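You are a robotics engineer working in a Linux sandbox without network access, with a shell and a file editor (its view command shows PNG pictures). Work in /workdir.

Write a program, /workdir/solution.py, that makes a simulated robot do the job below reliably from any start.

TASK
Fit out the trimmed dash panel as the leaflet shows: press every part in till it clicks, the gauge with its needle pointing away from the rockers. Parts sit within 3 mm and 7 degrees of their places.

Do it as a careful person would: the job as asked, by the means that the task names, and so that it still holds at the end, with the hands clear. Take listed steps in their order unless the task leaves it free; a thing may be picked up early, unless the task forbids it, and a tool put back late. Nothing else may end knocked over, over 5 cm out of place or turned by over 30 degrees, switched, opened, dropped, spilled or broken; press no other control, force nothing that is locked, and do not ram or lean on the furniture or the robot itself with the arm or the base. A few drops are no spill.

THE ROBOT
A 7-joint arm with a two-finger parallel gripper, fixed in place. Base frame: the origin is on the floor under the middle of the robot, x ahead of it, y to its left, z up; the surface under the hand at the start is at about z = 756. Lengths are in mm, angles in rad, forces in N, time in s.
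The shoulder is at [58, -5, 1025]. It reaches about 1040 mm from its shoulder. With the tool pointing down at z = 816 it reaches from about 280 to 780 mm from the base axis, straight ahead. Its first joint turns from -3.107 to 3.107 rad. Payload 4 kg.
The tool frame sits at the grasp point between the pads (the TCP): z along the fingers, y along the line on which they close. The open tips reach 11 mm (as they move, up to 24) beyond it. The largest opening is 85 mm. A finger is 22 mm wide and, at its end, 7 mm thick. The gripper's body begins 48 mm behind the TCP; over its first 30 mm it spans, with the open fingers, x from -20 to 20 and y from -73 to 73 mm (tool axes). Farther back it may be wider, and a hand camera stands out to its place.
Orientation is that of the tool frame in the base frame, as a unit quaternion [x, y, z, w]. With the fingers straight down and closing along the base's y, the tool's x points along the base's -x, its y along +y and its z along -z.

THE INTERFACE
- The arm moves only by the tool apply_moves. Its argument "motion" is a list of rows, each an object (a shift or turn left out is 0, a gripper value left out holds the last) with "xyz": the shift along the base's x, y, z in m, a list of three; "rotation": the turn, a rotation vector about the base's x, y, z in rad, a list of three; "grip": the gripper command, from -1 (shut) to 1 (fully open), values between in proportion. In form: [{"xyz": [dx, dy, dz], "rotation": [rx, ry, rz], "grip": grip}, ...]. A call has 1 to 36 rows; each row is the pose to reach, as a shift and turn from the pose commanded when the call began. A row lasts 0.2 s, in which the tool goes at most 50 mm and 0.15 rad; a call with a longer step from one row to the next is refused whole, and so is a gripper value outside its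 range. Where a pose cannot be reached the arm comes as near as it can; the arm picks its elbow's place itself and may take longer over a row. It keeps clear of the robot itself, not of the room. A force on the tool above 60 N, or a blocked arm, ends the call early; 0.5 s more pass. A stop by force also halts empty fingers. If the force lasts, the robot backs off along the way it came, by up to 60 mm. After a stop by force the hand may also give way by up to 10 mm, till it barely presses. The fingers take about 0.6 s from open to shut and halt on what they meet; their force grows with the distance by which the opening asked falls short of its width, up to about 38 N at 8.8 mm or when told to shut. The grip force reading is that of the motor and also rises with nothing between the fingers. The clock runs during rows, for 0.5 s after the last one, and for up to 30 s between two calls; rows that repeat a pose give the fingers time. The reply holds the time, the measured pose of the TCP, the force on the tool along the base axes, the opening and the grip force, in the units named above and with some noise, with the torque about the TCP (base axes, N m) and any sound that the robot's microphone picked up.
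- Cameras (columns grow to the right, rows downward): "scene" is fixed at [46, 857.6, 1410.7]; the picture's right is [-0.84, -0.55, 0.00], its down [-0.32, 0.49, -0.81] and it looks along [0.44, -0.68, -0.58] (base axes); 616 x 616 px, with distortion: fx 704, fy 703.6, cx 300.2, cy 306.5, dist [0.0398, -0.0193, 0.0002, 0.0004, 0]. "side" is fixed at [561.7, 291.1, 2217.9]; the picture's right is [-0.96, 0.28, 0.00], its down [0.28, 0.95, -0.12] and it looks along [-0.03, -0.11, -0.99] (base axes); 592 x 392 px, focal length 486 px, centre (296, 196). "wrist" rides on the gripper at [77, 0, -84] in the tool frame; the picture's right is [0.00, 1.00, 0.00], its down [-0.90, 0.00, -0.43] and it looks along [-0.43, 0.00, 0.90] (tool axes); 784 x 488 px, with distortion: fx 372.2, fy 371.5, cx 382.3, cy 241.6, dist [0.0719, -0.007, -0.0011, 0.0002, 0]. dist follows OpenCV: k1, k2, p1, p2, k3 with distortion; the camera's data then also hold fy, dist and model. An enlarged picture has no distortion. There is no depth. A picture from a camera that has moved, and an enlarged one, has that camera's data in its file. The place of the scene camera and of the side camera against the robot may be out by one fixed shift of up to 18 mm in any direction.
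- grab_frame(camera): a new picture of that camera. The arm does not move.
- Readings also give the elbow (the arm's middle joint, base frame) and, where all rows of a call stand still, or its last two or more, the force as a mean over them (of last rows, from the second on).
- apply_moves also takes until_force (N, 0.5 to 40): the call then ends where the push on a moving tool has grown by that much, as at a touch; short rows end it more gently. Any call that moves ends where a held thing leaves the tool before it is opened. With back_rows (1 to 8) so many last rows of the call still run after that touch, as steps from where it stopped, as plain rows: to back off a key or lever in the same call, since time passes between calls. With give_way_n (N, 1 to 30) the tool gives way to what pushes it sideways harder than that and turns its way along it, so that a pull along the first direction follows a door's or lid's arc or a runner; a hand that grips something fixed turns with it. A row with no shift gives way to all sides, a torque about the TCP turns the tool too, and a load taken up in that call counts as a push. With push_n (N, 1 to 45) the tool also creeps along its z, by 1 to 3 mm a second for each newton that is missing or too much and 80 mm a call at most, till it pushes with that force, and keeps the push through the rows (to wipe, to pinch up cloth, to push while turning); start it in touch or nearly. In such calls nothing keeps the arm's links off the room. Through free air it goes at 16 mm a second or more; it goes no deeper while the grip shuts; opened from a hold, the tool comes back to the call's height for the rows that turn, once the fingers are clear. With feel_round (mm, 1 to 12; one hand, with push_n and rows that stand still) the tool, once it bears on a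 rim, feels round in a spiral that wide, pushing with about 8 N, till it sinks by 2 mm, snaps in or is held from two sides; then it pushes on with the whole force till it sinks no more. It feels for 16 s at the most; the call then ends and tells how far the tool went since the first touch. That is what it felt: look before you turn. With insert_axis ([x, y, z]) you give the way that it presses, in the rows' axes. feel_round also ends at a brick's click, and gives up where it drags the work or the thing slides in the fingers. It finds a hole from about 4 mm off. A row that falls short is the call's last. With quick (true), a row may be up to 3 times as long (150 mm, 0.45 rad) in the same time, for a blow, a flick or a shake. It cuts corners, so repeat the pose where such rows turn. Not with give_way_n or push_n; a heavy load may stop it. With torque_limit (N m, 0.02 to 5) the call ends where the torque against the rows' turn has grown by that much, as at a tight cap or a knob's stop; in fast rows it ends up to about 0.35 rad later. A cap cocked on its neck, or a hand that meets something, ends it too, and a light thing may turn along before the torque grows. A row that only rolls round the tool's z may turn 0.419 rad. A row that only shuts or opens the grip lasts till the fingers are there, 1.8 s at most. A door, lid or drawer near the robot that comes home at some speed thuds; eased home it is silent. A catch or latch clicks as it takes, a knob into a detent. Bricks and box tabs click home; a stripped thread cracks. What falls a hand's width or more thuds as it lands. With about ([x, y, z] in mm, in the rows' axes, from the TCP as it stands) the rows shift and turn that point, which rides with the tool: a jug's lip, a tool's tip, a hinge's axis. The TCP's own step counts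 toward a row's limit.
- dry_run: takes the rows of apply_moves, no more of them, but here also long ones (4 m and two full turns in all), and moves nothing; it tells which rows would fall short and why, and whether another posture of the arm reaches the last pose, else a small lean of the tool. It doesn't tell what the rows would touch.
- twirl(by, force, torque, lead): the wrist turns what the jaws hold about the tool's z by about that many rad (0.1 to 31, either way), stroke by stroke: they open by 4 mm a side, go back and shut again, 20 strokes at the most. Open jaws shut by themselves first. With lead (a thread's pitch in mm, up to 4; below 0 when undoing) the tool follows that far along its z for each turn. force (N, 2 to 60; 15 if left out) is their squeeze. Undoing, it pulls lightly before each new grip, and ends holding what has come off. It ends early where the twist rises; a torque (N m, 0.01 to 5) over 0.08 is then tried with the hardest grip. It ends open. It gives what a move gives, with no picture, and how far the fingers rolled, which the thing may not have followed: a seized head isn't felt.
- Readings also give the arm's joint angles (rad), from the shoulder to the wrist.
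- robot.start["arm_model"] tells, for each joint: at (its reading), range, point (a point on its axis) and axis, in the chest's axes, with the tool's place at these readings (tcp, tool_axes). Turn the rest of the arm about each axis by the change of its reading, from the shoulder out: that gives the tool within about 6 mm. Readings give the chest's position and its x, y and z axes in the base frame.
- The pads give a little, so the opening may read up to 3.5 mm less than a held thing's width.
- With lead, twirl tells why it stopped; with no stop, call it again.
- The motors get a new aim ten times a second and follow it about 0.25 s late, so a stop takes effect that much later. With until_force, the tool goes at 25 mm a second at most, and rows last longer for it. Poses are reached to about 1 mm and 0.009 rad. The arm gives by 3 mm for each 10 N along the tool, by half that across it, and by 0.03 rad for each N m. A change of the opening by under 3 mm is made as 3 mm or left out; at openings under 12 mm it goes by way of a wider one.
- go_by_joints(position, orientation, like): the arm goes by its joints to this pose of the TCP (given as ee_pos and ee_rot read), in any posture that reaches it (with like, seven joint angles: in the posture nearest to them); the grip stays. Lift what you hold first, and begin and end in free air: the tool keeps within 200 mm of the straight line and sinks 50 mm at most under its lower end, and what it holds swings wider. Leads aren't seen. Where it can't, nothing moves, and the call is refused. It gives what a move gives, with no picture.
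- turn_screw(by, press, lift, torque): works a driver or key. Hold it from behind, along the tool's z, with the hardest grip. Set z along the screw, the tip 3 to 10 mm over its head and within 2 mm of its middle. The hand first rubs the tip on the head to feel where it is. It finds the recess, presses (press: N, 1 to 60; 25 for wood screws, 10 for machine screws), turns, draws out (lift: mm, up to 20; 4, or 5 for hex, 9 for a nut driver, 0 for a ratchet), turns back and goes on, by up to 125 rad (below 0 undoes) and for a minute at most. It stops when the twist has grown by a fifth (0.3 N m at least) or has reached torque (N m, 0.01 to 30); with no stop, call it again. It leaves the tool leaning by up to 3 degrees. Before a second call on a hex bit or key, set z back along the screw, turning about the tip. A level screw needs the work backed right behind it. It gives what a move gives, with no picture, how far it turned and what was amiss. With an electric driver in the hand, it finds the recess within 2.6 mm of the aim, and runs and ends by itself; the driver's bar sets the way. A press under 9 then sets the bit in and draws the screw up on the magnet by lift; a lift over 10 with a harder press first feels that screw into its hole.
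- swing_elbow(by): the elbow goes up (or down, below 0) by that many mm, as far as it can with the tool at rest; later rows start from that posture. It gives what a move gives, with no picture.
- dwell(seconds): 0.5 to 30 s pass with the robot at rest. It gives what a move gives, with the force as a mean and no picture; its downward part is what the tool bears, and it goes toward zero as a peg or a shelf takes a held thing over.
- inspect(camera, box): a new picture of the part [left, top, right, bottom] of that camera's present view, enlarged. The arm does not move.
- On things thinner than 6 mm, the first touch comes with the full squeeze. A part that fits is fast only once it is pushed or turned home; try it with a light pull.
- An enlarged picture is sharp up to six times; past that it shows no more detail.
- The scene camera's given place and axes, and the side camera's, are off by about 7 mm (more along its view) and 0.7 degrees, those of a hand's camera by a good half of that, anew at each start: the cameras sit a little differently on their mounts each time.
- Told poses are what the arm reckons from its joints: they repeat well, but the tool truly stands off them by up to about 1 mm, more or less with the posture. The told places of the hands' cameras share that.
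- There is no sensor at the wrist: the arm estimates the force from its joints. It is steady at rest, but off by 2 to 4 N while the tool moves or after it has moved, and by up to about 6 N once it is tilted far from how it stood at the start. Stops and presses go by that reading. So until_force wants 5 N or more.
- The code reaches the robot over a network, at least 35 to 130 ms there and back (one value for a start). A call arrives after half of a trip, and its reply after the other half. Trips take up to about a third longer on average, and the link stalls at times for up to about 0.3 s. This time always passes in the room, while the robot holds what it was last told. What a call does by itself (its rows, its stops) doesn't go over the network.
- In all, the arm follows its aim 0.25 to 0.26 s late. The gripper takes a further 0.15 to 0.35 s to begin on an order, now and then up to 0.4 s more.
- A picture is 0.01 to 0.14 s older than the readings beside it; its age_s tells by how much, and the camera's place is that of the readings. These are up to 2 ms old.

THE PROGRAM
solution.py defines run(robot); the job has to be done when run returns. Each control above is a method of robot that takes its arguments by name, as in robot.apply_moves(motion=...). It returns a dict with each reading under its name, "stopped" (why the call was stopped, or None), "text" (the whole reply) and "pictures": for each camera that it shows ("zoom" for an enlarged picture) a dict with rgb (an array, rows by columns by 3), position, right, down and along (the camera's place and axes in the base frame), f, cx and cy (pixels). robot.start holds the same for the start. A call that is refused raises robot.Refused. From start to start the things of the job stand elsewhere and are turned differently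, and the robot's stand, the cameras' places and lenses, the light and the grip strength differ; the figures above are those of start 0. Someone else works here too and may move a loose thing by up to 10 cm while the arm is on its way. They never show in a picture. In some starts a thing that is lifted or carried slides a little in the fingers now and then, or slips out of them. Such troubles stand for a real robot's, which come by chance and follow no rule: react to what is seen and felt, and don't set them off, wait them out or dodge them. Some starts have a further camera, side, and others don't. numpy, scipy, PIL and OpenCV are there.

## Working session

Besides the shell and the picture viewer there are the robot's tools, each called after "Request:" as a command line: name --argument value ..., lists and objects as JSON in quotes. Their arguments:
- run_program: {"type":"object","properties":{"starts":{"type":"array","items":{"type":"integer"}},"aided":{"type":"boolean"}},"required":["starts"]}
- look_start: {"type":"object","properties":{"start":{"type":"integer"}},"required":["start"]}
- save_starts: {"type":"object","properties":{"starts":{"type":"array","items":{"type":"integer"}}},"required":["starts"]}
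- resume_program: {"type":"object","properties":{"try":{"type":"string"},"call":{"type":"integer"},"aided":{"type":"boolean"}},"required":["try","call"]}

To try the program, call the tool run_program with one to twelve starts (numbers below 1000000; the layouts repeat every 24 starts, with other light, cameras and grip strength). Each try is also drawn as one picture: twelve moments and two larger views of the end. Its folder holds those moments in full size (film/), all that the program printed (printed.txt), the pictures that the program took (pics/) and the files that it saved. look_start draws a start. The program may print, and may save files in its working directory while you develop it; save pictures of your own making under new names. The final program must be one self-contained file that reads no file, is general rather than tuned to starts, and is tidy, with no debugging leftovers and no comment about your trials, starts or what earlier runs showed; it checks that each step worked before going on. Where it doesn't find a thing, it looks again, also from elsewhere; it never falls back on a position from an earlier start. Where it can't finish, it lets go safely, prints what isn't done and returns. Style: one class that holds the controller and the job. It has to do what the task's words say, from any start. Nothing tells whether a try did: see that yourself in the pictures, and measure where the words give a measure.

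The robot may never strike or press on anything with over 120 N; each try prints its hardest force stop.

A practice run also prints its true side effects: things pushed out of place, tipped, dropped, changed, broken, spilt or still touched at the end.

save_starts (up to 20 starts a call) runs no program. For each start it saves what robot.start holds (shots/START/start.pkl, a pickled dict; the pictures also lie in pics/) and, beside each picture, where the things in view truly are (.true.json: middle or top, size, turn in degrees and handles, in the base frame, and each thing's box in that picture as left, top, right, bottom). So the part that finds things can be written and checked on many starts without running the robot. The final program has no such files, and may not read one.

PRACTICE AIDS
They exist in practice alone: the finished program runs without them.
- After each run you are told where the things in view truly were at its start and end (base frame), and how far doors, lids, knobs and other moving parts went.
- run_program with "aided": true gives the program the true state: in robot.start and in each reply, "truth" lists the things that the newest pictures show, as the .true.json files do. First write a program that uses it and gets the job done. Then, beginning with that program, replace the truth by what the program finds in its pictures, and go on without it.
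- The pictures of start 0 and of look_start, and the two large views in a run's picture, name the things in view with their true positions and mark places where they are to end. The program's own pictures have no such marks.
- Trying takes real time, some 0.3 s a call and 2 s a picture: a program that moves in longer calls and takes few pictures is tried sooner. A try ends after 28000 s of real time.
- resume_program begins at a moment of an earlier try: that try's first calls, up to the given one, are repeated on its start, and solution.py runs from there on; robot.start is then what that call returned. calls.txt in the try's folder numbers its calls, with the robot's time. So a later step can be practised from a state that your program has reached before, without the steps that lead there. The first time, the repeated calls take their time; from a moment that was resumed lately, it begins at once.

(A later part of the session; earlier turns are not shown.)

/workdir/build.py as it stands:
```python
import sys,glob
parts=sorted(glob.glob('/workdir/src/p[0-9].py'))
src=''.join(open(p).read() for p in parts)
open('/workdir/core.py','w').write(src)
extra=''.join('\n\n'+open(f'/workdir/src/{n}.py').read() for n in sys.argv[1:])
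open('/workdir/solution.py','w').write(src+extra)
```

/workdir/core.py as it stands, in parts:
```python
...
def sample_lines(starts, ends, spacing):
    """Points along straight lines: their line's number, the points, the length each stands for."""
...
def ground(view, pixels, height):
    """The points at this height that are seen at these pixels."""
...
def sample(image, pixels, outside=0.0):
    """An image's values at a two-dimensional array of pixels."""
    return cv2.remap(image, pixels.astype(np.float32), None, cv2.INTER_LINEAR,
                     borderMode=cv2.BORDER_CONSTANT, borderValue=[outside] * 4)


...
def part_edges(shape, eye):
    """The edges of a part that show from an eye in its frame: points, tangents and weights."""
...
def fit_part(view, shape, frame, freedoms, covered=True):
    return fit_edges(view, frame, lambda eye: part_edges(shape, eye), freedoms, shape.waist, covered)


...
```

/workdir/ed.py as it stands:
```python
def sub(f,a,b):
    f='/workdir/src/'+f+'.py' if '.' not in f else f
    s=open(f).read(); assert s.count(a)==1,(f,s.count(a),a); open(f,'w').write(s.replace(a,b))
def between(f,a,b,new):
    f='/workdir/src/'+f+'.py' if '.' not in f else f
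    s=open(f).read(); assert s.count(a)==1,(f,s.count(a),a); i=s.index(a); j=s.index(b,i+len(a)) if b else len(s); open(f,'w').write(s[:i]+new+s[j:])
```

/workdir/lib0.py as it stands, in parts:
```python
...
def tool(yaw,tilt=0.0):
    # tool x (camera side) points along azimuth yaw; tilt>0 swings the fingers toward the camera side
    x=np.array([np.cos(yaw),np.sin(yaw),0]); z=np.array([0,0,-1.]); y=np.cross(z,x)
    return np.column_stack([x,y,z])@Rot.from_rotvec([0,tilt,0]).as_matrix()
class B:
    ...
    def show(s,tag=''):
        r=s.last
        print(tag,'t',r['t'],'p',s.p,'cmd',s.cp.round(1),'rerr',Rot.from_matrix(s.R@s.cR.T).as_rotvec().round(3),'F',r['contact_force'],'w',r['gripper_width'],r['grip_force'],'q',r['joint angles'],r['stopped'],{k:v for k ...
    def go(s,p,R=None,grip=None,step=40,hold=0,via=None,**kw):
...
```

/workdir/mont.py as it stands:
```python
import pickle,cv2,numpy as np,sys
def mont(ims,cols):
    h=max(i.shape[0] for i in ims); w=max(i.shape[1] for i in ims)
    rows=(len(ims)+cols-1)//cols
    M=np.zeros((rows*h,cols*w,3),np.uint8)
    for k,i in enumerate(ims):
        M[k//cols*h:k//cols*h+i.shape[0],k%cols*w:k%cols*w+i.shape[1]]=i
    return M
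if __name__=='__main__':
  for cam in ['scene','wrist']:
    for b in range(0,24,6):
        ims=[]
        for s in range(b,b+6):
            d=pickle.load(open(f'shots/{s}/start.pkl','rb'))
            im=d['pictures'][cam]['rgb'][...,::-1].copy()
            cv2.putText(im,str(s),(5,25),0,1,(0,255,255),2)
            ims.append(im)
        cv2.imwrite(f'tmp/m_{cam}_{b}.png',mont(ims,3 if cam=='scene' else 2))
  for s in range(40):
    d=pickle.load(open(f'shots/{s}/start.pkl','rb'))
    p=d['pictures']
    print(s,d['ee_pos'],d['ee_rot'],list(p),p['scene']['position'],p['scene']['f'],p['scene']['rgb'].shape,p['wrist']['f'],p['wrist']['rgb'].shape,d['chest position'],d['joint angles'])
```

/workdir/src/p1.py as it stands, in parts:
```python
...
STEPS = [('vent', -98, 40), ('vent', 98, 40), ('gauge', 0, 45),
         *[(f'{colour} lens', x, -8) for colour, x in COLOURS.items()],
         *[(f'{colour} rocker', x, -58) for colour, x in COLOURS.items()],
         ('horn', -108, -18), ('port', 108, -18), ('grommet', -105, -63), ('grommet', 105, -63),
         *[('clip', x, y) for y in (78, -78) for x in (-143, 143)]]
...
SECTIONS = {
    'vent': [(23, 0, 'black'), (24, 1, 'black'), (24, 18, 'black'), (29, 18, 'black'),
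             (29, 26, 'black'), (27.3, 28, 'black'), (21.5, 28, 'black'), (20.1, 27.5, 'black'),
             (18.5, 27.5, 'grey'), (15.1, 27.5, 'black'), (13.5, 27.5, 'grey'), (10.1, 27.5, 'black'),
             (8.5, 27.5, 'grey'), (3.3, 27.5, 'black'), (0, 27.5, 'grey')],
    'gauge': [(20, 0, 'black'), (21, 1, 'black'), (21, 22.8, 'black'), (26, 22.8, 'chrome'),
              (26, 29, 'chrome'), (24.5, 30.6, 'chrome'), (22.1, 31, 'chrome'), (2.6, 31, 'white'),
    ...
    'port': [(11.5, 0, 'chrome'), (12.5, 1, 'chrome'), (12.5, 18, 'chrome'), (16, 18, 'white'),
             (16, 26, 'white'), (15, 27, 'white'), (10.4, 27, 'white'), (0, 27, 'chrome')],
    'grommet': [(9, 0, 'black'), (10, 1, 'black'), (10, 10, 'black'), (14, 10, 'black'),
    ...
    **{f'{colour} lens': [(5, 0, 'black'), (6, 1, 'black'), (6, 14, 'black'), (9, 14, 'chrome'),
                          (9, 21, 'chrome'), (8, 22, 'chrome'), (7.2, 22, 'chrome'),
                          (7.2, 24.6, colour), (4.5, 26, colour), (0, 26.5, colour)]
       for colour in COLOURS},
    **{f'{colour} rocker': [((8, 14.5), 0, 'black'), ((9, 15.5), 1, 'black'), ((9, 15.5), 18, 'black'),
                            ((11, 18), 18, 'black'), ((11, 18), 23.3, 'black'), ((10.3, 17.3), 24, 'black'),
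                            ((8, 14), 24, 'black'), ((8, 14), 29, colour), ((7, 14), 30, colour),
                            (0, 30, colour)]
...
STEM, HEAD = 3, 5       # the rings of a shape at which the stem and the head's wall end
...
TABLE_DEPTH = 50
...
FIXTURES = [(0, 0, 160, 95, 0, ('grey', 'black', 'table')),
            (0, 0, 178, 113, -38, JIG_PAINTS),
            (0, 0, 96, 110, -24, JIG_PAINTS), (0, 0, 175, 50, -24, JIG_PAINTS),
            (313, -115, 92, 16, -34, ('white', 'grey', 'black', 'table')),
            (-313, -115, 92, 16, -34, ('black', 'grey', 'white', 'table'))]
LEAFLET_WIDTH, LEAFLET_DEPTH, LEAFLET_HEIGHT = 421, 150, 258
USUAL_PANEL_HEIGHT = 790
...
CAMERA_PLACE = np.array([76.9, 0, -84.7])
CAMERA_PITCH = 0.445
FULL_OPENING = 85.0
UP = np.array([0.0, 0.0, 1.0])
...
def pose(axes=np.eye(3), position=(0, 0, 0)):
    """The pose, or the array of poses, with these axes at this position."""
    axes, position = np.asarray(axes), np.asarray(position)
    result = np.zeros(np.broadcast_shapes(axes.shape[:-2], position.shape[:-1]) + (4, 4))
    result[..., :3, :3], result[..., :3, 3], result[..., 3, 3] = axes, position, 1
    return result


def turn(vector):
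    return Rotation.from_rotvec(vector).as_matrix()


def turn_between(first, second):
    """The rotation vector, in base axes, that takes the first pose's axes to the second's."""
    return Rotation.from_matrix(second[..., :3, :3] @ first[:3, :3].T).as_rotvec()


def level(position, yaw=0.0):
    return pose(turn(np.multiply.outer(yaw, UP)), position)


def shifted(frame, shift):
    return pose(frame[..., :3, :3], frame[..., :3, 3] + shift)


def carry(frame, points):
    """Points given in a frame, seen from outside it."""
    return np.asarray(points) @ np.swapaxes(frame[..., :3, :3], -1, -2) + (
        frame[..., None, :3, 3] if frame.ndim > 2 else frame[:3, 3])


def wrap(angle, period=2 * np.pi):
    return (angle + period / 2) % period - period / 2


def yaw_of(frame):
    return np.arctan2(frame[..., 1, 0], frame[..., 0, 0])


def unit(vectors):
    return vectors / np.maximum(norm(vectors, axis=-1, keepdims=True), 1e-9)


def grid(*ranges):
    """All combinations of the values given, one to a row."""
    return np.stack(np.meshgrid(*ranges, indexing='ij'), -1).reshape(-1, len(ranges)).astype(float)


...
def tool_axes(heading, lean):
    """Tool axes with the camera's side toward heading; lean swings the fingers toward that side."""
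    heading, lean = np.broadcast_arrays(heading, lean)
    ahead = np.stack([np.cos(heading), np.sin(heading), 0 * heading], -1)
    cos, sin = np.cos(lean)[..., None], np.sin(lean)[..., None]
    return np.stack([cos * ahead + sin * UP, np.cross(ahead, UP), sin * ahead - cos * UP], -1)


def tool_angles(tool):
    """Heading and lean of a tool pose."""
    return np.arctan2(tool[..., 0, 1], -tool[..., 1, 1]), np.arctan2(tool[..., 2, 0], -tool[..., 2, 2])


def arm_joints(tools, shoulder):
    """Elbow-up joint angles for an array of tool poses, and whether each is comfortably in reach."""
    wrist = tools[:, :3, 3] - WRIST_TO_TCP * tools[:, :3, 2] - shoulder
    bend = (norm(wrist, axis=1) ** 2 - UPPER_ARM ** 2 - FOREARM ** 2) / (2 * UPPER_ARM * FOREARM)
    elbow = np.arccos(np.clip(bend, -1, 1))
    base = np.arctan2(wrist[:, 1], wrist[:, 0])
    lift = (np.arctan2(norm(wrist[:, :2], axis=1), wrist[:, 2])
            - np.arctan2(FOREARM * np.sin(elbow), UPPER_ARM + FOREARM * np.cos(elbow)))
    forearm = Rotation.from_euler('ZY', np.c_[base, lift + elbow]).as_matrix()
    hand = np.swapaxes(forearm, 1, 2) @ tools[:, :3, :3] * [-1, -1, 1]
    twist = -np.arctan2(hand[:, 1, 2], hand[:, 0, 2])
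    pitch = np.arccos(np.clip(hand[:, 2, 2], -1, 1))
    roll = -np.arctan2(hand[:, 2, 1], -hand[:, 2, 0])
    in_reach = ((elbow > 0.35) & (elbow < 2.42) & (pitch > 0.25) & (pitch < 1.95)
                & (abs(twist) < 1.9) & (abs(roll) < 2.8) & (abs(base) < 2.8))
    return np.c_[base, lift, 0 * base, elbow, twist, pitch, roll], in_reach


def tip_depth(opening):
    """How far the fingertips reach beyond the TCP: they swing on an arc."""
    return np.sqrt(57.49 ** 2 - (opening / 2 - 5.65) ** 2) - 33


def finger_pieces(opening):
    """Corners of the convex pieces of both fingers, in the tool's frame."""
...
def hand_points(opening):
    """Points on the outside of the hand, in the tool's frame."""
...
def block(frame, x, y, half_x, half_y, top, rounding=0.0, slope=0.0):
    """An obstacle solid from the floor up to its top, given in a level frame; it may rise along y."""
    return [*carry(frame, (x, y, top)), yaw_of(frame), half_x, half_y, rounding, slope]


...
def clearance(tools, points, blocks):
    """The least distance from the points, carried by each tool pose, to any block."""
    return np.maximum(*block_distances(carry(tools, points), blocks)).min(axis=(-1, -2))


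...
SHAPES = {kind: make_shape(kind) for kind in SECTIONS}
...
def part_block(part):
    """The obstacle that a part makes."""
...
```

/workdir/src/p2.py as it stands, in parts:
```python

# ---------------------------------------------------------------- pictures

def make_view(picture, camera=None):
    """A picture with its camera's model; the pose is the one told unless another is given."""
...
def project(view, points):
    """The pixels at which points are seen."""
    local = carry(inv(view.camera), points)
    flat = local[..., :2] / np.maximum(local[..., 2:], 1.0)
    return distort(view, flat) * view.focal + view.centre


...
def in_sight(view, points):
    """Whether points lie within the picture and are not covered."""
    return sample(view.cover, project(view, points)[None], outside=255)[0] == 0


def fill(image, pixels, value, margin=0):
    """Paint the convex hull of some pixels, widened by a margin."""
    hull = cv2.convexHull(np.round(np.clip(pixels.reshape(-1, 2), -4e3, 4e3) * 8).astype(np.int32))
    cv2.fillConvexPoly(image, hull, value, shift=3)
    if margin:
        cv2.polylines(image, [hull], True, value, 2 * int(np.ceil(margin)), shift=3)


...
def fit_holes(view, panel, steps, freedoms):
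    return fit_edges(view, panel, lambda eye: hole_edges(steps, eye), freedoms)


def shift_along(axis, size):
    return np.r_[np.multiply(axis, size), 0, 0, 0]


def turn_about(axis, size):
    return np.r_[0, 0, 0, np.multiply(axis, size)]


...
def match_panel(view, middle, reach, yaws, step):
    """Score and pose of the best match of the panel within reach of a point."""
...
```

```bash
cd /workdir && python - <<'E'
from ed import *
between('p1',"    'vent': [(23, 0","    'gauge'","""    'vent': [(23, 0, 'black'), (24, 1, 'black'), (24, 18, 'black'), (29, 18, 'black'),
             (29, 26, 'black'), (27.1, 28, 'black'), (21.5, 28, 'black'), (20.1, 27.2, 'black'),
             (18.5, 27.2, 'grey'), (15.1, 27.2, 'black'), (13.5, 27.2, 'grey'), (10.1, 27.2, 'black'),
             (8.5, 27.2, 'grey'), (3.3, 27.2, 'black'), (0, 27.2, 'grey')],
""")
sub('p1',"""(9, 21, 'chrome'), (8, 22, 'chrome'), (7.2, 22, 'chrome'),
                          (7.2, 24.6, colour), (4.5, 26, colour), (0, 26.5, colour)]""","""(9, 21.4, 'chrome'), (7.4, 22, 'chrome'), (7.3, 24.6, colour),
                          (4.5, 26, colour), (0, 26.5, colour)]""")
sub('p1',"((11, 18), 23.3, 'black'), ((10.3, 17.3), 24, 'black')","((11, 18), 23.5, 'black'), ((10.7, 17.5), 24, 'black')")
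sub('p1',"((8, 14), 29, colour)","((8, 14), 29.4, colour)")
sub('p1',"(15, 27, 'white')","(15, 26.6, 'white')")
E
cat > src/p5.py <<'E'

class Trouble(Exception):
    """A step did not work out."""


class DashFitter:
    """Holds the robot, what is known of the bench, and the job."""

    def __init__(self, robot):
        self.robot = robot
        self.clicked = False
        self.note(robot.start)
        self.aim = self.tool
        joints = np.array(robot.start['arm_model']['point'])
        self.shoulder = np.add(robot.start['chest position'], [*joints[0, :2], joints[1, 2]])
        self.mount = pose(turn([0, -CAMERA_PITCH, 0]) @ turn(np.pi / 2 * UP), CAMERA_PLACE)
        self.told_mount = self.mount
        self.panel = None
        self.leaflet = None
        self.loose = []
        self.seated = []
        self.held = None

    # ------------------------------------------------------------ moving

    def note(self, reply):
        self.reply = reply
        self.tool = pose(Rotation.from_quat(reply['ee_rot']).as_matrix(), reply['ee_pos'])
        self.opening = reply['gripper_width']
        self.clicked = self.clicked or 'snap' in reply.get('heard', '')

    def follow(self, path, opening=None, **options):
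        """Pass through these poses, one to a row; tells whether nothing stopped the tool."""
        grip = {} if opening is None else {'grip': float(np.clip(2 * opening / FULL_OPENING - 1, -1, 1))}
        for rows in np.array_split(path, -(-len(path) // 36)):
            shifts, turns = (rows[:, :3, 3] - self.aim[:3, 3]) / 1000, turn_between(self.aim, rows)
            self.note(self.robot.apply_moves(
                motion=[{'xyz': shift.tolist(), 'rotation': rotation.tolist(), **grip}
                        for shift, rotation in zip(shifts, turns)], **options))
            self.aim = self.tool if self.reply['stopped'] else rows[-1]
            if self.reply['stopped']:
                return False
        return True

    def line(self, goal, step=30.0):
        """A straight path from the pose aimed at to a goal."""
        shift, rotation = goal[:3, 3] - self.aim[:3, 3], turn_between(self.aim, goal)
        count = int(max(norm(shift) / step, norm(rotation) / 0.12)) + 1
        shares = np.arange(1, count + 1)[:, None] / count
        return pose(turn(shares * rotation) @ self.aim[:3, :3], self.aim[:3, 3] + shares * shift)

    def set_opening(self, opening):
        self.follow(self.aim[None], opening)

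    def obstacles(self, without=None):
        """Blocks for the bench, the leaflet and all the parts known, but for one."""
        blocks = [block(self.panel, 0, 0, 2000, 2000, -TABLE_DEPTH)]
        blocks += [block(self.panel, *fixture[:5]) for fixture in FIXTURES]
        leaflet, half_width = self.leaflet, LEAFLET_WIDTH / 2 + 12
        if leaflet is None:
            leaflet, half_width = self.panel @ level((0, 115, -TABLE_DEPTH)), 500
        blocks += [block(leaflet, 0, LEAFLET_DEPTH / 2 - 6, half_width, LEAFLET_DEPTH / 2,
                         LEAFLET_HEIGHT / 2, slope=LEAFLET_HEIGHT / LEAFLET_DEPTH),
                   block(leaflet, 0, 1.5 * LEAFLET_DEPTH - 6, half_width, LEAFLET_DEPTH / 2, LEAFLET_HEIGHT)]
        return blocks + [part_block(part) for part in self.loose + self.seated if part is not without]

    def body(self, opening=None):
        """Points on the hand and on what it holds, in the tool's frame."""
        points = hand_points(self.opening if opening is None else opening)
        if self.held is None:
            return points
        return np.r_[points, carry(self.held.pose, SHAPES[self.held.kind].rings[1:HEAD + 1, ::4].reshape(-1, 3))]

    def bearing(self, positions):
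        return np.arctan2(positions[..., 1] - self.shoulder[1], positions[..., 0] - self.shoulder[0])

    def bowed_path(self, goal, bow):
        """A path to a goal that bows aside; the wrist turns the way round that avoids its stop."""
        ends = np.array([self.aim, goal])
        headings, leans = tool_angles(ends)
        rolls = wrap(headings - self.bearing(ends[:, :3, 3]))
        shares = np.linspace(0, 1, 120)
        positions = (ends[0, :3, 3] + np.outer(shares, ends[1, :3, 3] - ends[0, :3, 3])
                     + np.outer(4 * shares * (1 - shares), bow))
        axes = tool_axes(self.bearing(positions) + np.interp(shares, (0, 1), rolls),
                         np.interp(shares, (0, 1), leans))
        turns = Rotation.from_matrix(axes[1:] @ np.swapaxes(axes[:-1], 1, 2)).magnitude()
        rows = np.cumsum(np.maximum(norm(np.diff(positions, axis=0), axis=1) / 36, turns / 0.105))
        count = int(rows[-1]) + 1
        chosen = np.searchsorted(rows, np.arange(1, count) * rows[-1] / count) + 1
        return np.r_[pose(axes[chosen], positions[chosen]), goal[None]]

    def route(self, goal, opening):
        """The straightest path to a goal that stays in reach and clear of everything, or None."""
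        blocks, body = self.obstacles(), self.body(max(self.opening, opening or 0))
        needed = min(14, clearance(np.array([self.aim, goal]), body, blocks).min() - 1.5)
        outward = unit((self.aim[:3, 3] + goal[:3, 3] - 2 * self.shoulder) * [1, 1, 0])
        bows = grid((0, -40, 40, -100, 100, -180, 180), (0, 25, 60, 130, 220))
        for out, rise in sorted(bows, key=norm):
            path = self.bowed_path(goal, out * outward + rise * UP)
            if (arm_joints(path, self.shoulder, slack=0.12)[1].all()
                    and clearance(path, body, blocks).min() >= needed):
                return path
        return None

    def travel(self, goal, opening=None):
        """Go to a goal through free air, if need be by way of the resting pose."""
        for _ in range(3):
            path = self.route(goal, opening)
            if path is None:
                path = self.route(self.resting_pose(), opening)
            if path is None or not self.follow(np.r_[path, path[-1:]], opening):
                raise Trouble(self.reply['stopped'] or 'no clear way')
            if norm(self.tool[:3, 3] - self.aim[:3, 3]) > 4 or norm(turn_between(self.tool, self.aim)) > 0.04:
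                self.aim = self.tool
            if np.allclose(self.aim, goal):
                return
        raise Trouble('the arm did not get there')

    def resting_pose(self):
        """High up between the robot and the panel."""
        heading = self.bearing(self.panel[:3, 3])
        position = self.shoulder + 400 * np.array([np.cos(heading), np.sin(heading), 0])
        return pose(tool_axes(heading, 0.25), [*position[:2], self.panel[2, 3] + 270])

    def unwind(self):
        """Bring the arm into its elbow-up posture at the resting pose."""
        goal = self.resting_pose()
        try:
            self.note(self.robot.go_by_joints(
                position=goal[:3, 3].tolist(),
                orientation=Rotation.from_matrix(goal[:3, :3]).as_quat().tolist(),
                like=arm_joints(goal[None], self.shoulder)[0][0].tolist()))
            self.aim = self.tool if self.reply['stopped'] else goal
        except self.robot.Refused:
            roll = -self.reply['joint angles'][6]
            self.follow(self.line(pose(self.aim[:3, :3], goal[:3, 3])))
            for _ in range(2):
                self.follow(self.line(pose(turn(roll / 2 * UP) @ self.aim[:3, :3], goal[:3, 3])))
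            self.follow(self.line(goal))

    def choose(self, tools, costs, body, blocks, least, wanted):
        """Index of the cheapest tool pose that is in reach and clear; a tight one costs more."""
        costs = np.where(arm_joints(tools, self.shoulder)[1], costs, np.inf)
        best, lowest = None, np.inf
        for batch in np.array_split(np.argsort(costs), len(costs) // 24 + 1):
            if costs[batch[0]] >= lowest:
                break
            gaps = clearance(tools[batch], body, blocks)
            totals = np.where(gaps < least, np.inf, costs[batch] + np.maximum(1 - gaps / wanted, 0))
            if totals.min() < lowest:
                best, lowest = batch[totals.argmin()], totals.min()
        return best

    # ------------------------------------------------------------ looking

    def snapshot(self, box=None):
        """A view from the wrist camera, or of a box in it enlarged, with the fingers marked."""
        if box is None:
            picture = self.robot.grab_frame(camera='wrist')['pictures']['wrist']
        else:
            picture = self.robot.inspect(camera='wrist', box=box)['pictures']['zoom']
        view = make_view(picture)
        view.tool = pose(view.camera[:3, :3] @ self.told_mount[:3, :3].T, self.tool[:3, 3])
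        view.camera = view.tool @ self.mount
        for piece in finger_pieces(self.opening):
            fill(view.cover, project(view, carry(view.tool, piece)), 255, view.focal[0] / 130)
        return view

    def look_at(self, point, distance, heading, lean=0.3):
        """A view of a point from about this distance, heading and lean, as far as there is room."""
        sight = self.mount[:3, :3] @ unit(np.array([0, -0.14, 1]))
        turns, leans, scales = grid(np.radians(np.arange(-180, 180, 10)), np.arange(0, 0.9, 0.1), (1, 0.8, 1.2)).T
        axes = tool_axes(heading + turns, leans)
        offsets = self.mount[:3, 3] + np.outer(scales * distance, sight)
        tools = pose(axes, point - np.einsum('nij,nj->ni', axes, offsets))
        costs = 0.5 * abs(turns) + abs(leans - lean) + 2 * abs(scales - 1)
        best = self.choose(tools, costs, self.body(FULL_OPENING), self.obstacles(), 20, 30)
        if best is None:
            raise Trouble('no room to look')
        self.travel(tools[best], None if self.held else FULL_OPENING)
        return self.snapshot()

    # ------------------------------------------------------------ the panel

    def sight_panel(self):
        """Find the panel roughly, in the pictures of all cameras."""
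        middle = [self.shoulder[0] + 340, self.shoulder[1], USUAL_PANEL_HEIGHT]
        for attempt in range(4):
            for camera in self.robot.start['pictures']:
                picture = (self.robot.grab_frame(camera=camera) if attempt else self.robot.start)['pictures'][camera]
                score, panel = match_panel(make_view(picture), middle, 500, np.radians(np.arange(0, 360, 4)), 5)
                if score > 0.7:
                    self.panel = panel
                    return
            aside = level(self.shoulder, (0.5, -1.0, 0.5, 0)[attempt]) @ level(-self.shoulder)
            self.follow(self.line(aside @ shifted(self.aim, 20 * UP)))
        raise Trouble('the panel was not found')

    def calibrate(self):
        """Measure the panel's pose, and how the camera sits on the hand, from several sides."""
        sightings, outward = [], self.bearing(self.panel[:3, 3])
        freedoms = [shift_along(axis, 3) for axis in np.eye(3)] + [turn_about(axis, 0.015) for axis in np.eye(3)]
        for side, lean in ((0, 0.45), (-1.7, 0.1), (0, 0), (1.7, 0.1), (0.9, 0.3), (-0.9, 0.3)):
            view = self.look_at(self.panel[:3, 3], 220, outward + side, lean)
            yaws = yaw_of(self.panel) + np.radians(np.arange(-6, 7, 1.5))
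            panel, share = fit_holes(view, match_panel(view, self.panel[:3, 3], 60, yaws, 2.5)[1], STEPS, freedoms)
            if share > 0.5:
                sightings.append((view, panel))
                self.panel = level(panel[:3, 3], yaw_of(panel))
            if len(sightings) == 4:
                break
        if len(sightings) < 3:
            raise Trouble('the panel could not be measured')
        self.panel, self.mount = solve_mount(sightings, self.panel, self.mount)
        self.panel, self.mount = solve_mount(sightings, self.panel, self.mount, self.feel_panel())

    def feel_panel(self):
        """The height of the panel's face by a light touch between two holes, or None."""
        face = pose(tool_axes(self.bearing(self.panel[:3, 3]) + 0.5, 0),
                    carry(self.panel, (-48, 30, tip_depth(0))))
        self.travel(shifted(face, 35 * UP), 0)
        self.follow(self.line(shifted(face, 9 * UP)))
        touched = not self.follow(self.line(shifted(face, -9 * UP), 2), until_force=6)
        height = self.tool[2, 3] - tip_depth(0)
        self.follow(self.line(shifted(face, 35 * UP)))
        return height if touched else None

E
cat >> src/p2.py <<'E'

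def solve_mount(sightings, panel, mount, height=None):
    """The panel's pose and the camera's pose on the hand that agree with all sightings of the panel."""
    holes = np.array([(x, y, 0) for _, x, y in STEPS])

    def poses(values):
        return (level(panel[:3, 3] + values[:3], yaw_of(panel) + values[3] / 100),
                mount @ pose(turn(values[7:] / 300), values[4:7]))

    def errors(values):
        true_panel, true_mount = poses(values)
        terms = [values[4:] / 5, [] if height is None else [10 * (true_panel[2, 3] - height)]]
        for view, seen_panel in sightings:
            seen = holes[in_sight(view, carry(seen_panel, holes))]
            measured = carry(inv(view.camera) @ seen_panel, seen)
            expected = carry(inv(view.tool @ true_mount) @ true_panel, seen)
            terms.append((expected * measured[:, 2:] / expected[:, 2:] - measured).ravel())
        return np.concatenate(terms)

    return poses(least_squares(errors, np.zeros(10), diff_step=1e-4).x)

E
python - <<'E'
from ed import *
sub('p1',"def arm_joints(tools, shoulder):","def arm_joints(tools, shoulder, slack=0.0):")
between('p1',"    in_reach = ((elbow","\n\n\ndef tip_depth","""    joints = np.c_[base, lift, 0 * base, elbow, twist, pitch, roll]
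    lowest = np.array([-2.8, -2.0, -1, 0.35, -1.9, 0.27, -2.8]) - slack
    highest = np.array([2.8, 2.0, 1, 2.38, 1.9, 1.9, 2.8]) + slack
    return joints, ((joints > lowest) & (joints < highest)).all(1)""")
sub('p2',"least_squares(errors, np.zeros(10), diff_step=1e-4)","least_squares(errors, np.zeros(10))")
E
cat > src/dev.py <<'E'
import pickle, inspect, time, traceback
np.set_printoptions(suppress=True, precision=2, linewidth=200)
class Rec:
    def __init__(s, robot): s.r=robot; s.start=robot.start; s.Refused=robot.Refused; s.log=[]; s.last=None
    def __getattr__(s, name):
        def call(**kw):
            try: r=getattr(s.r,name)(**kw)
            except s.Refused as e: s.log.append((name,kw,str(e))); print('REFUSED',name,e); raise
            s.log.append((name,kw,r)); s.last=r; return r
        return call
class Dev(DashFitter):
    views=[]
    def snapshot(s, box=None):
        v=DashFitter.snapshot(s,box)
        s.views.append(dict(call=len(s.robot.log),tag=[f.function for f in inspect.stack()[1:4]],pic=list(s.robot.last['pictures'].values())[0],tool=v.tool,opening=s.opening,mount=s.mount,panel=s.panel,leaflet=s.leaflet,
            seated=[(p.kind,p.pose) for p in s.seated],loose=[(p.kind,p.pose) for p in s.loose],held=s.held and (s.held.kind,s.held.pose),truth=s.robot.last.get('truth')))
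        return v
def dev(robot,job):
    r=Rec(robot); f=Dev(r); t=time.process_time()
    try: job(f)
    except Exception: traceback.print_exc(file=__import__('sys').stdout)
    print('cpu',round(time.process_time()-t,1),'calls',len(r.log),'t',f.reply['t'])
    pickle.dump(dict(views=f.views,log=r.log,start=robot.start,mount=f.mount,panel=f.panel),open('log.pkl','wb'))
E
cat > src/x1.py <<'E'
def job(f):
    f.sight_panel(); c=f.panel; f.unwind(); f.calibrate()
    d=inv(f.told_mount)@f.mount
    print(c[:3,3],f.panel[:3,3],np.degrees([yaw_of(c),yaw_of(f.panel)]),d[:3,3],1000*turn_between(np.eye(4),d),f.reply['joint angles'])
    for u,v in ((330,-110),(330,130),(-330,130),(-330,-110)):
        f.look_at(carry(f.panel,(u,v,-35)),380,yaw_of(f.panel)+np.pi/2)
def run(robot): dev(robot,job)
E
python build.py dev x1
```

```text
(no output)
```

Request:
run_program --starts '[0,25]' --aided true

```text
start 0: the program ran to its end; ended at 45 s after 21 calls; force stops 0; side effects: none; picture: runs/010_start0/film.png
truly, at the start (base frame, mm): round air vent middle [395.0, 253.0, 754.0], turned -174.0 degrees; round air vent middle [560.0, 469.0, 754.0], turned -127.0 degrees; round gauge middle [369.0, 41.0, 755.0], turned 52.0 degrees; orange horn button middle [539.0, -251.0, 754.0], turned 11.0 degrees; white accessory port middle [789.0, -157.0, 753.0], turned -13.0 degrees; cable grommet middle [700.0, 303.0, 749.0], turned -2.0 degrees; cable grommet middle [523.0, 600.0, 749.0], turned 111.0 degrees; white push clip middle [366.0, 436.0, 751.0], turned 125.0 degrees; white push clip middle [471.0, 404.0, 751.0], turned -35.0 degrees; white push clip middle [381.0, 319.0, 751.0], turned -66.0 degrees; white push clip middle [363.0, 361.0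, 751.0], turned 171.0 degrees; red pilot lens middle [615.0, -19.0, 753.0], turned -42.0 degrees; red rocker middle [370.0, -184.0, 755.0], turned 119.0 degrees; yellow pilot lens middle [686.0, -137.0, 753.0], turned 132.0 degrees; yellow rocker middle [481.0, -273.0, 755.0], turned 54.0 degrees; green pilot lens middle [696.0, -212.0, 753.0], turned 43.0 degrees
truly, at the end (base frame, mm): round air vent middle [395.0, 253.0, 754.0], turned -174.0 degrees; round air vent middle [560.0, 469.0, 754.0], turned -127.0 degrees; round gauge middle [369.0, 41.0, 755.0], turned 52.0 degrees; orange horn button middle [539.0, -251.0, 754.0], turned 11.0 degrees; white accessory port middle [789.0, -157.0, 753.0], turned -13.0 degrees; cable grommet middle [700.0, 303.0, 749.0], turned -2.0 degrees; cable grommet middle [523.0, 600.0, 749.0], turned 111.0 degrees; white push clip middle [366.0, 436.0, 751.0], turned 125.0 degrees; white push clip middle [471.0, 404.0, 751.0], turned -35.0 degrees; white push clip middle [381.0, 319.0, 751.0], turned -66.0 degrees; white push clip middle [363.0, 361.0, 751.0], turned 171.0 degrees; red pilot lens middle [615.0, -19.0, 753.0], turned -42.0 degrees; red rocker middle [370.0, -184.0, 755.0], turned 119.0 degrees; yellow pilot lens middle [686.0, -137.0, 753.0], turned 132.0 degrees; yellow rocker middle [481.0, -273.0, 755.0], turned 54.0 degrees; green pilot lens middle [696.0, -212.0, 753.0], turned 43.0 degrees
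[530.  190.1 790. ] [544.54 199.86 789.48] [-92.   -89.98] [-1.32  0.72  3.36] [ 1.   -5.77 -4.11] [0.396, 0.803, -0.093, 1.307, 0.073, 1.031, 0.394]
cpu 3.1 calls 21 t 45.1

start 25: the program ran to its end; ended at 46 s after 21 calls; force stops 0; side effects: none; picture: runs/010_start25/film.png
truly, at the start (base frame, mm): round air vent middle [233.0, 315.0, 754.0], turned -13.0 degrees; round air vent middle [366.0, 575.0, 754.0], turned 81.0 degrees; round gauge middle [622.0, 93.0, 755.0], turned 45.0 degrees; orange horn button middle [630.0, 178.0, 754.0], turned -95.0 degrees; white accessory port middle [789.0, -67.0, 753.0], turned 138.0 degrees; cable grommet middle [178.0, 534.0, 749.0], turned 89.0 degrees; cable grommet middle [511.0, 468.0, 749.0], turned -35.0 degrees; white push clip middle [295.0, 613.0, 751.0], turned -38.0 degrees; white push clip middle [235.0, 631.0, 751.0], turned 92.0 degrees; white push clip middle [307.0, 516.0, 751.0], turned -5.0 degrees; white push clip middle [320.0, 238.0, 751.0], turned 108.0 degrees; red pilot lens middle [829.0, 16.0, 753.0], turned 128.0 degrees; red rocker middle [752.0, 47.0, 755.0], turned -120.0 degrees; yellow pilot lens middle [779.0, -10.0, 753.0], turned 90.0 degrees; yellow rocker middle [673.0, -83.0, 755.0], turned 96.0 degrees; green pilot lens middle [836.0, 272.0, 753.0], turned -176.0 degrees
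truly, at the end (base frame, mm): round air vent middle [233.0, 315.0, 754.0], turned -13.0 degrees; round air vent middle [366.0, 575.0, 754.0], turned 81.0 degrees; round gauge middle [622.0, 93.0, 755.0], turned 45.0 degrees; orange horn button middle [630.0, 178.0, 754.0], turned -95.0 degrees; white accessory port middle [789.0, -67.0, 753.0], turned 138.0 degrees; cable grommet middle [178.0, 534.0, 749.0], turned 89.0 degrees; cable grommet middle [511.0, 468.0, 749.0], turned -35.0 degrees; white push clip middle [295.0, 613.0, 751.0], turned -38.0 degrees; white push clip middle [235.0, 631.0, 751.0], turned 92.0 degrees; white push clip middle [307.0, 516.0, 751.0], turned -5.0 degrees; white push clip middle [320.0, 238.0, 751.0], turned 108.0 degrees; red pilot lens middle [829.0, 16.0, 753.0], turned 128.0 degrees; red rocker middle [752.0, 47.0, 755.0], turned -120.0 degrees; yellow pilot lens middle [779.0, -10.0, 753.0], turned 90.0 degrees; yellow rocker middle [673.0, -83.0, 755.0], turned 96.0 degrees; green pilot lens middle [836.0, 272.0, 753.0], turned -176.0 degrees
[485.  314.9 790. ] [456.11 314.86 789.58] [-44.   -44.94] [-0.99  2.06  2.75] [ 0.56 -4.41 -2.09] [0.778, 0.719, 0.024, 1.477, -0.019, 0.946, 0.422]
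cpu 2.6 calls 21 t 45.4
```

```bash
cd /workdir && cat > dv.py <<'E'
from core import *
import pickle,time,glob,sys
from mont import mont
np.set_printoptions(suppress=True,precision=2,linewidth=200)
def load(name): return pickle.load(open(glob.glob(f'/workdir/runs/{name}*')[0]+'/log.pkl','rb'))
def V(l,mount=None):
    v=make_view(l['pic'],l['tool']@(l['mount'] if mount is None else mount)); v.tool=l['tool']
    for pc in finger_pieces(l['opening']): fill(v.cover,project(v,carry(v.tool,pc)),255,v.focal[0]/130)
    return v
def bgr(v,k=1): return cv2.resize(v.rgb[...,::-1].astype(np.uint8),None,fx=k,fy=k,interpolation=cv2.INTER_CUBIC)
def dots(im,v,pts,col=(0,255,0),k=1,r=0):
    for q in project(v,pts):
        if abs(q).max()<5000: cv2.circle(im,tuple(int(x) for x in np.round((q+.5)*k-.5)),r,col,-1)
    return im
def dpart(im,v,kind,F,col=(0,255,0),k=1,r=0): return dots(im,v,carry(F,part_edges(SHAPES[kind],carry(inv(F),v.camera[:3,3]))[0]),col,k,r)
def kind_of(n):
    for k in ('vent','gauge','horn','port','grommet','clip'):
        if k in n.split(): return k
    return n.split()[0]+' '+n.split()[-1]
E
python - <<'E'
from dv import *
ims=[]
for n in ('010_start0','010_start25'):
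    L=load(n)
    for l in L['views'][3:]:
        v=V(l,L['mount']); im=bgr(v)
        for x,y,a,b,t,_ in FIXTURES:
            c=np.array([(x+i*a,y+j*b,t) for i,j in((1,1),(1,-1),(-1,-1),(-1,1))]); dots(im,v,carry(L['panel'],sample_lines(c,np.roll(c,1,0),4)[1]))
        ims.append(im)
cv2.imwrite('tmp/a.png',mont([ims[i] for i in (1,2,3,4,7,9)],2))
E
```

```text
(no output)
```

View /workdir/tmp/a.png

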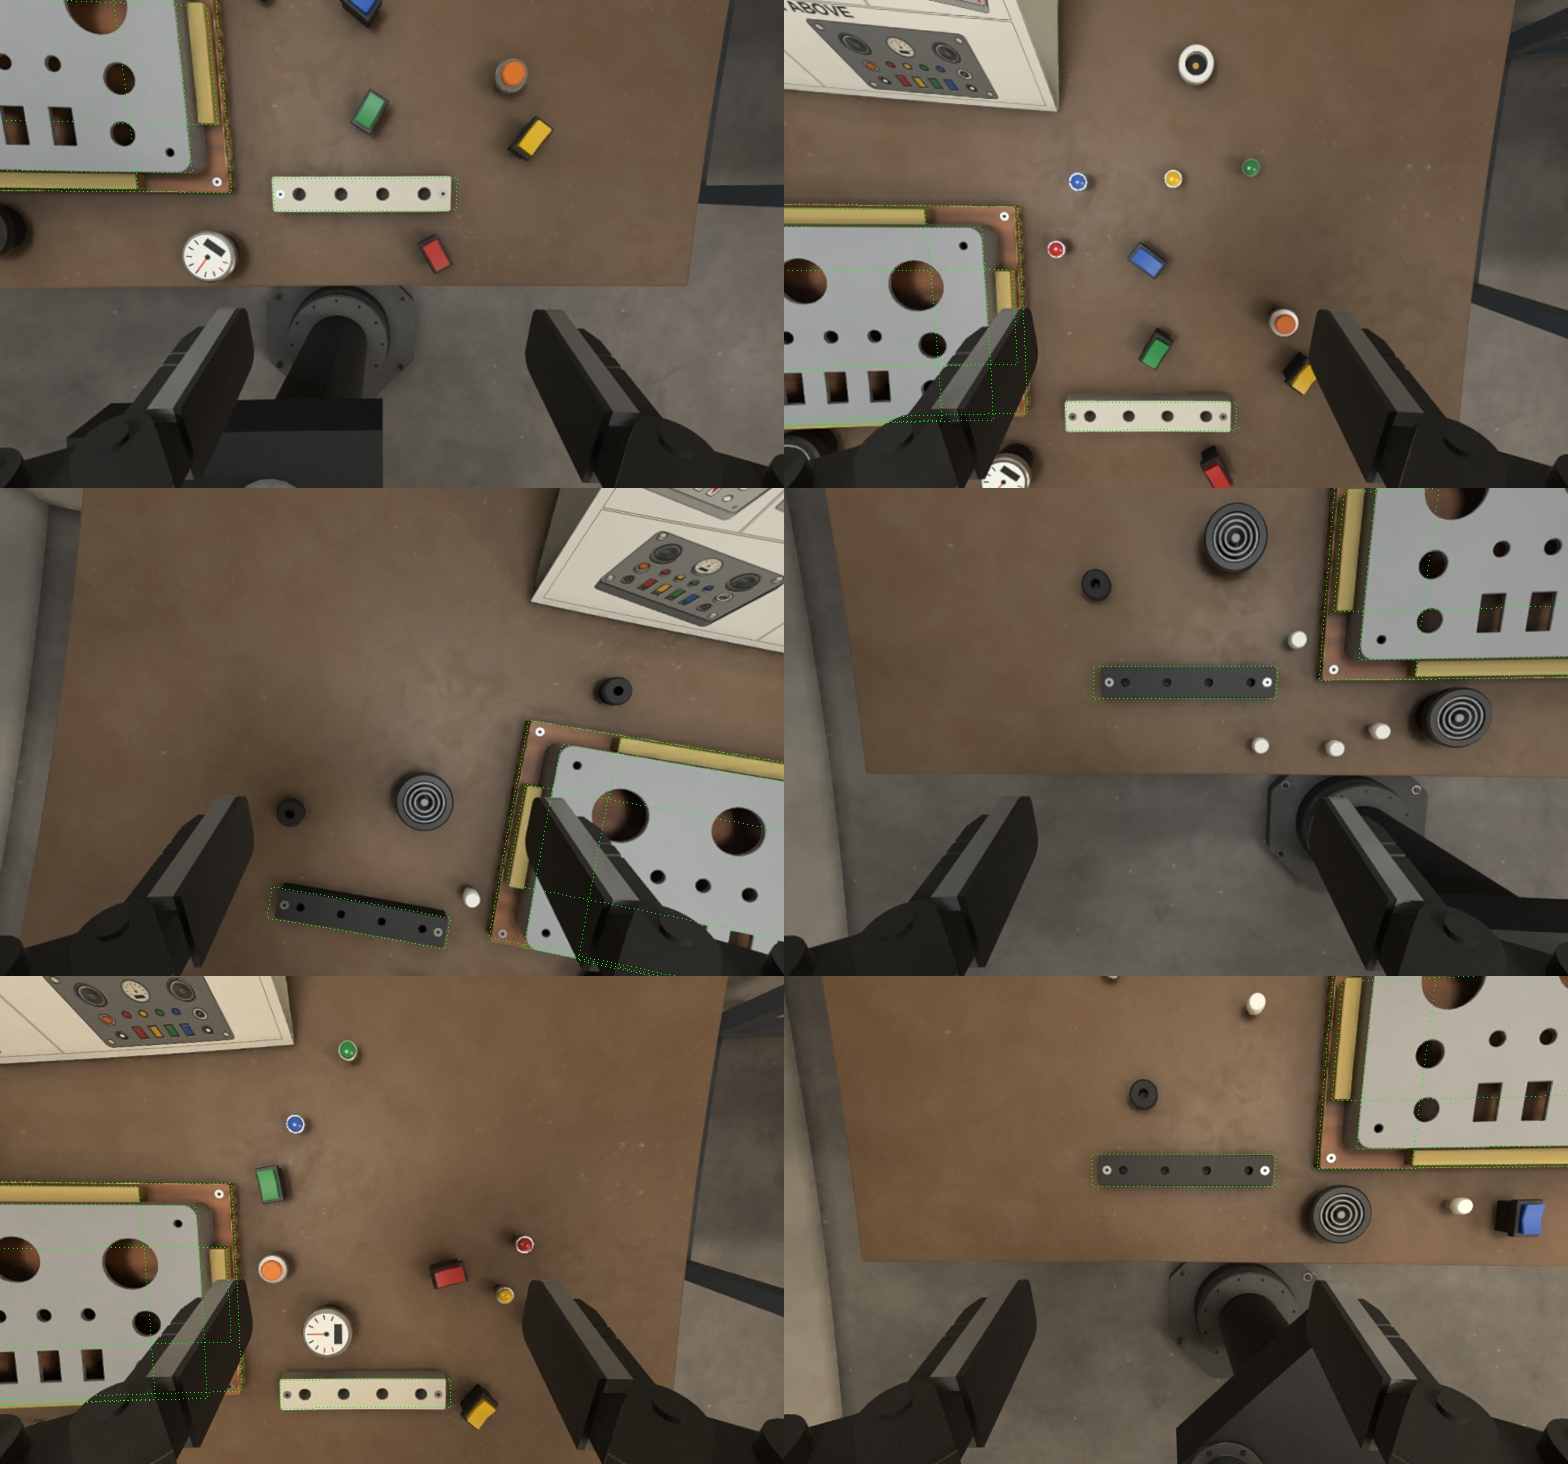

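```bash
cd /workdir && cat > src/p3.py <<'E'

# ---------------------------------------------------------------- finding parts

def tones_of(rgb):
    """Brightness, redness and blueness, all as logarithms."""
    red, green, blue = np.moveaxis(np.log(rgb + 12), -1, 0)
    return np.stack([(red + green + blue) / 3, red - green, blue - green], -1)


def sketch(view, shape, frame, corner, step, size):
    """A small picture of a part that holds each cell's paint by its number, or -1."""
    cells = (project(view, carry(frame, shape.rings[:, ::1 if shape.square else 2])) - corner) / step
    bands = np.arange(len(shape.paints))
    from_above = carry(inv(frame), view.camera[:3, 3])[2] > shape.waist[2]
    image = np.full((size, size), -1, np.int16)
    for band in bands if from_above else bands[::-1]:
        fill(image, cells[band:band + 2], list(PAINTS).index(shape.paints[band]))
    return image

E
python build.py; cat > c1.py <<'E'
from dv import *
import core,json
core.PAINTS=PAINTS={k:0 for k in 'table black grey white chrome red orange yellow green blue'.split()}
E=np.eye(3); D={k:[] for k in PAINTS}; rng=np.random.default_rng(0)
for s in range(40):
    d=pickle.load(open(f'shots/{s}/start.pkl','rb')); v=make_view(d['pictures']['wrist']); tool=pose(Rotation.from_quat(d['ee_rot']).as_matrix(),d['ee_pos'])
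    for pc in finger_pieces(85): fill(v.cover,project(v,carry(tool,pc)),255,8)
    T=tones_of(v.rgb); px,py,yaw=pickle.load(open('tmp/panels.pkl','rb'))[s%24]; P=level((px,py,790),yaw)
    uv=grid(np.arange(0,784,4),np.arange(0,488,4)); q=carry(inv(P),ground(v,uv,740)); uv=uv.astype(int)
    m=(abs(q[:,0])<600)&(q[:,1]>-190)&(q[:,1]<300)&~((abs(q[:,0])<240)&(abs(q[:,1])<160))&~((abs(q[:,0])<330)&(q[:,1]>100))&~((abs(abs(q[:,0])-313)<130)&(abs(q[:,1]+115)<45))&(v.cover[uv[:,1],uv[:,0]]==0)
    tt=T[uv[m,1],uv[m,0]]; ref=np.median(tt,0); D['table'].append(tt[rng.integers(0,len(tt),300)]-ref)
    for t in json.load(open(f'shots/{s}/pics/000_wrist.true.json'))['things']:
        k=kind_of(t['name']); S=SHAPES[k]; G=level((*t['centre'][:2],740),np.radians(t['yaw']))
        if not in_sight(v,carry(G,S.corners)).all(): continue
        F,sh=fit_part(v,S,G,[shift_along(E[0],3),shift_along(E[1],3)])
        if sh<.5: continue
        c=np.round(project(v,carry(F,S.waist)))-60; im=sketch(v,S,F,c,1,121); crop=sample(T,(grid(range(121),range(121))[:,::-1]+c).reshape(121,121,2))
        for i,n in enumerate(PAINTS):
            x=crop[cv2.erode((im==i).astype(np.uint8),np.ones((3,3)))>0]-ref
            if len(x): D[n].append(x[rng.integers(0,len(x),40)])
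pickle.dump(D,open('tmp/cols.pkl','wb'))
E
python c1.py; cat > c2.py <<'E'
from dv import *
D=pickle.load(open('tmp/cols.pkl','rb')); C=dict(table=(60,100,150),black=(0,0,0),grey=(130,130,130),white=(220,180,220),chrome=None,red=(0,0,255),orange=(0,140,255),yellow=(0,210,210),green=(0,170,0),blue=(255,0,0))
ims=[]
for i,j in ((1,2),(1,0),(2,0)):
    im=np.full((640,640,3),255,np.uint8)
    for g in np.arange(-1.5,1.6,.5): x=int(320+g*200); cv2.line(im,(x,0),(x,640),(220,220,220)); cv2.line(im,(0,x),(640,x),(220,220,220)); cv2.putText(im,str(g),(x,635),0,.4,0); cv2.putText(im,str(-g),(0,x),0,.4,0)
    for k in ('red','orange','yellow','green','blue','white','black','grey','table'):
        if not D[k]: continue
        x=np.concatenate(D[k]); x=x[:: max(1,len(x)//2500)]
        for p in x: cv2.circle(im,(int(320+p[i]*200),int(320-p[j]*200)),1 if k!='table' else 0,C[k],-1)
    ims.append(im)
cv2.imwrite('tmp/a.png',mont(ims,3))
for k,x in D.items():
    if x: x=np.concatenate(x); o=np.argsort(x[:,0]); print(k,len(x),*[np.median(x[o[int(a*len(x)):int(b*len(x))]],0) for a,b in ((0,.04),(.1,.25),(.4,.6),(.75,.9),(.96,1))])
E
python c2.py
```

```text
table 12000 [-0.72 -0.07  0.09] [-0.08  0.01 -0.01] [ 0.    0.   -0.01] [ 0.07 -0.01  0.01] [ 0.24 -0.09  0.1 ]
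black 6560 [-1.72  0.1  -0.1 ] [-1.44  0.01 -0.01] [-1.04 -0.04  0.06] [-0.5  -0.17  0.18] [-0.17 -0.16  0.19]
grey 1040 [-0.18 -0.19  0.21] [ 0.38 -0.2   0.21] [ 0.43 -0.2   0.22] [ 0.5  -0.2   0.22] [ 0.62 -0.19  0.2 ]
white 3920 [ 0.05 -0.12  0.1 ] [ 0.52 -0.16  0.14] [ 0.76 -0.2   0.19] [ 0.86 -0.19  0.18] [ 0.94 -0.19  0.19]
chrome 5360 [-2.08 -0.17  0.2 ] [-1.35 -0.15  0.17] [-0.26 -0.02  0.01] [ 0.14 -0.11  0.13] [ 0.66 -0.21  0.21]
red 1760 [-0.92  1.04  0.04] [-0.25  0.85  0.1 ] [-0.04  0.74  0.12] [0.2  0.52 0.15] [0.49 0.27 0.19]
orange 920 [-0.31  0.37 -0.41] [ 0.15  0.34 -0.44] [ 0.24  0.3  -0.47] [ 0.39  0.19 -0.29] [ 0.54 -0.03  0.01]
yellow 1560 [-0.57  0.07 -1.45] [ 0.19  0.01 -1.02] [ 0.37 -0.05 -0.66] [ 0.47 -0.09 -0.52] [ 0.61 -0.12 -0.25]
green 640 [-0.43 -0.84 -0.32] [-0.2  -0.95 -0.32] [-0.06 -0.85 -0.3 ] [ 0.15 -0.67 -0.17] [ 0.58 -0.46 -0.  ]
```

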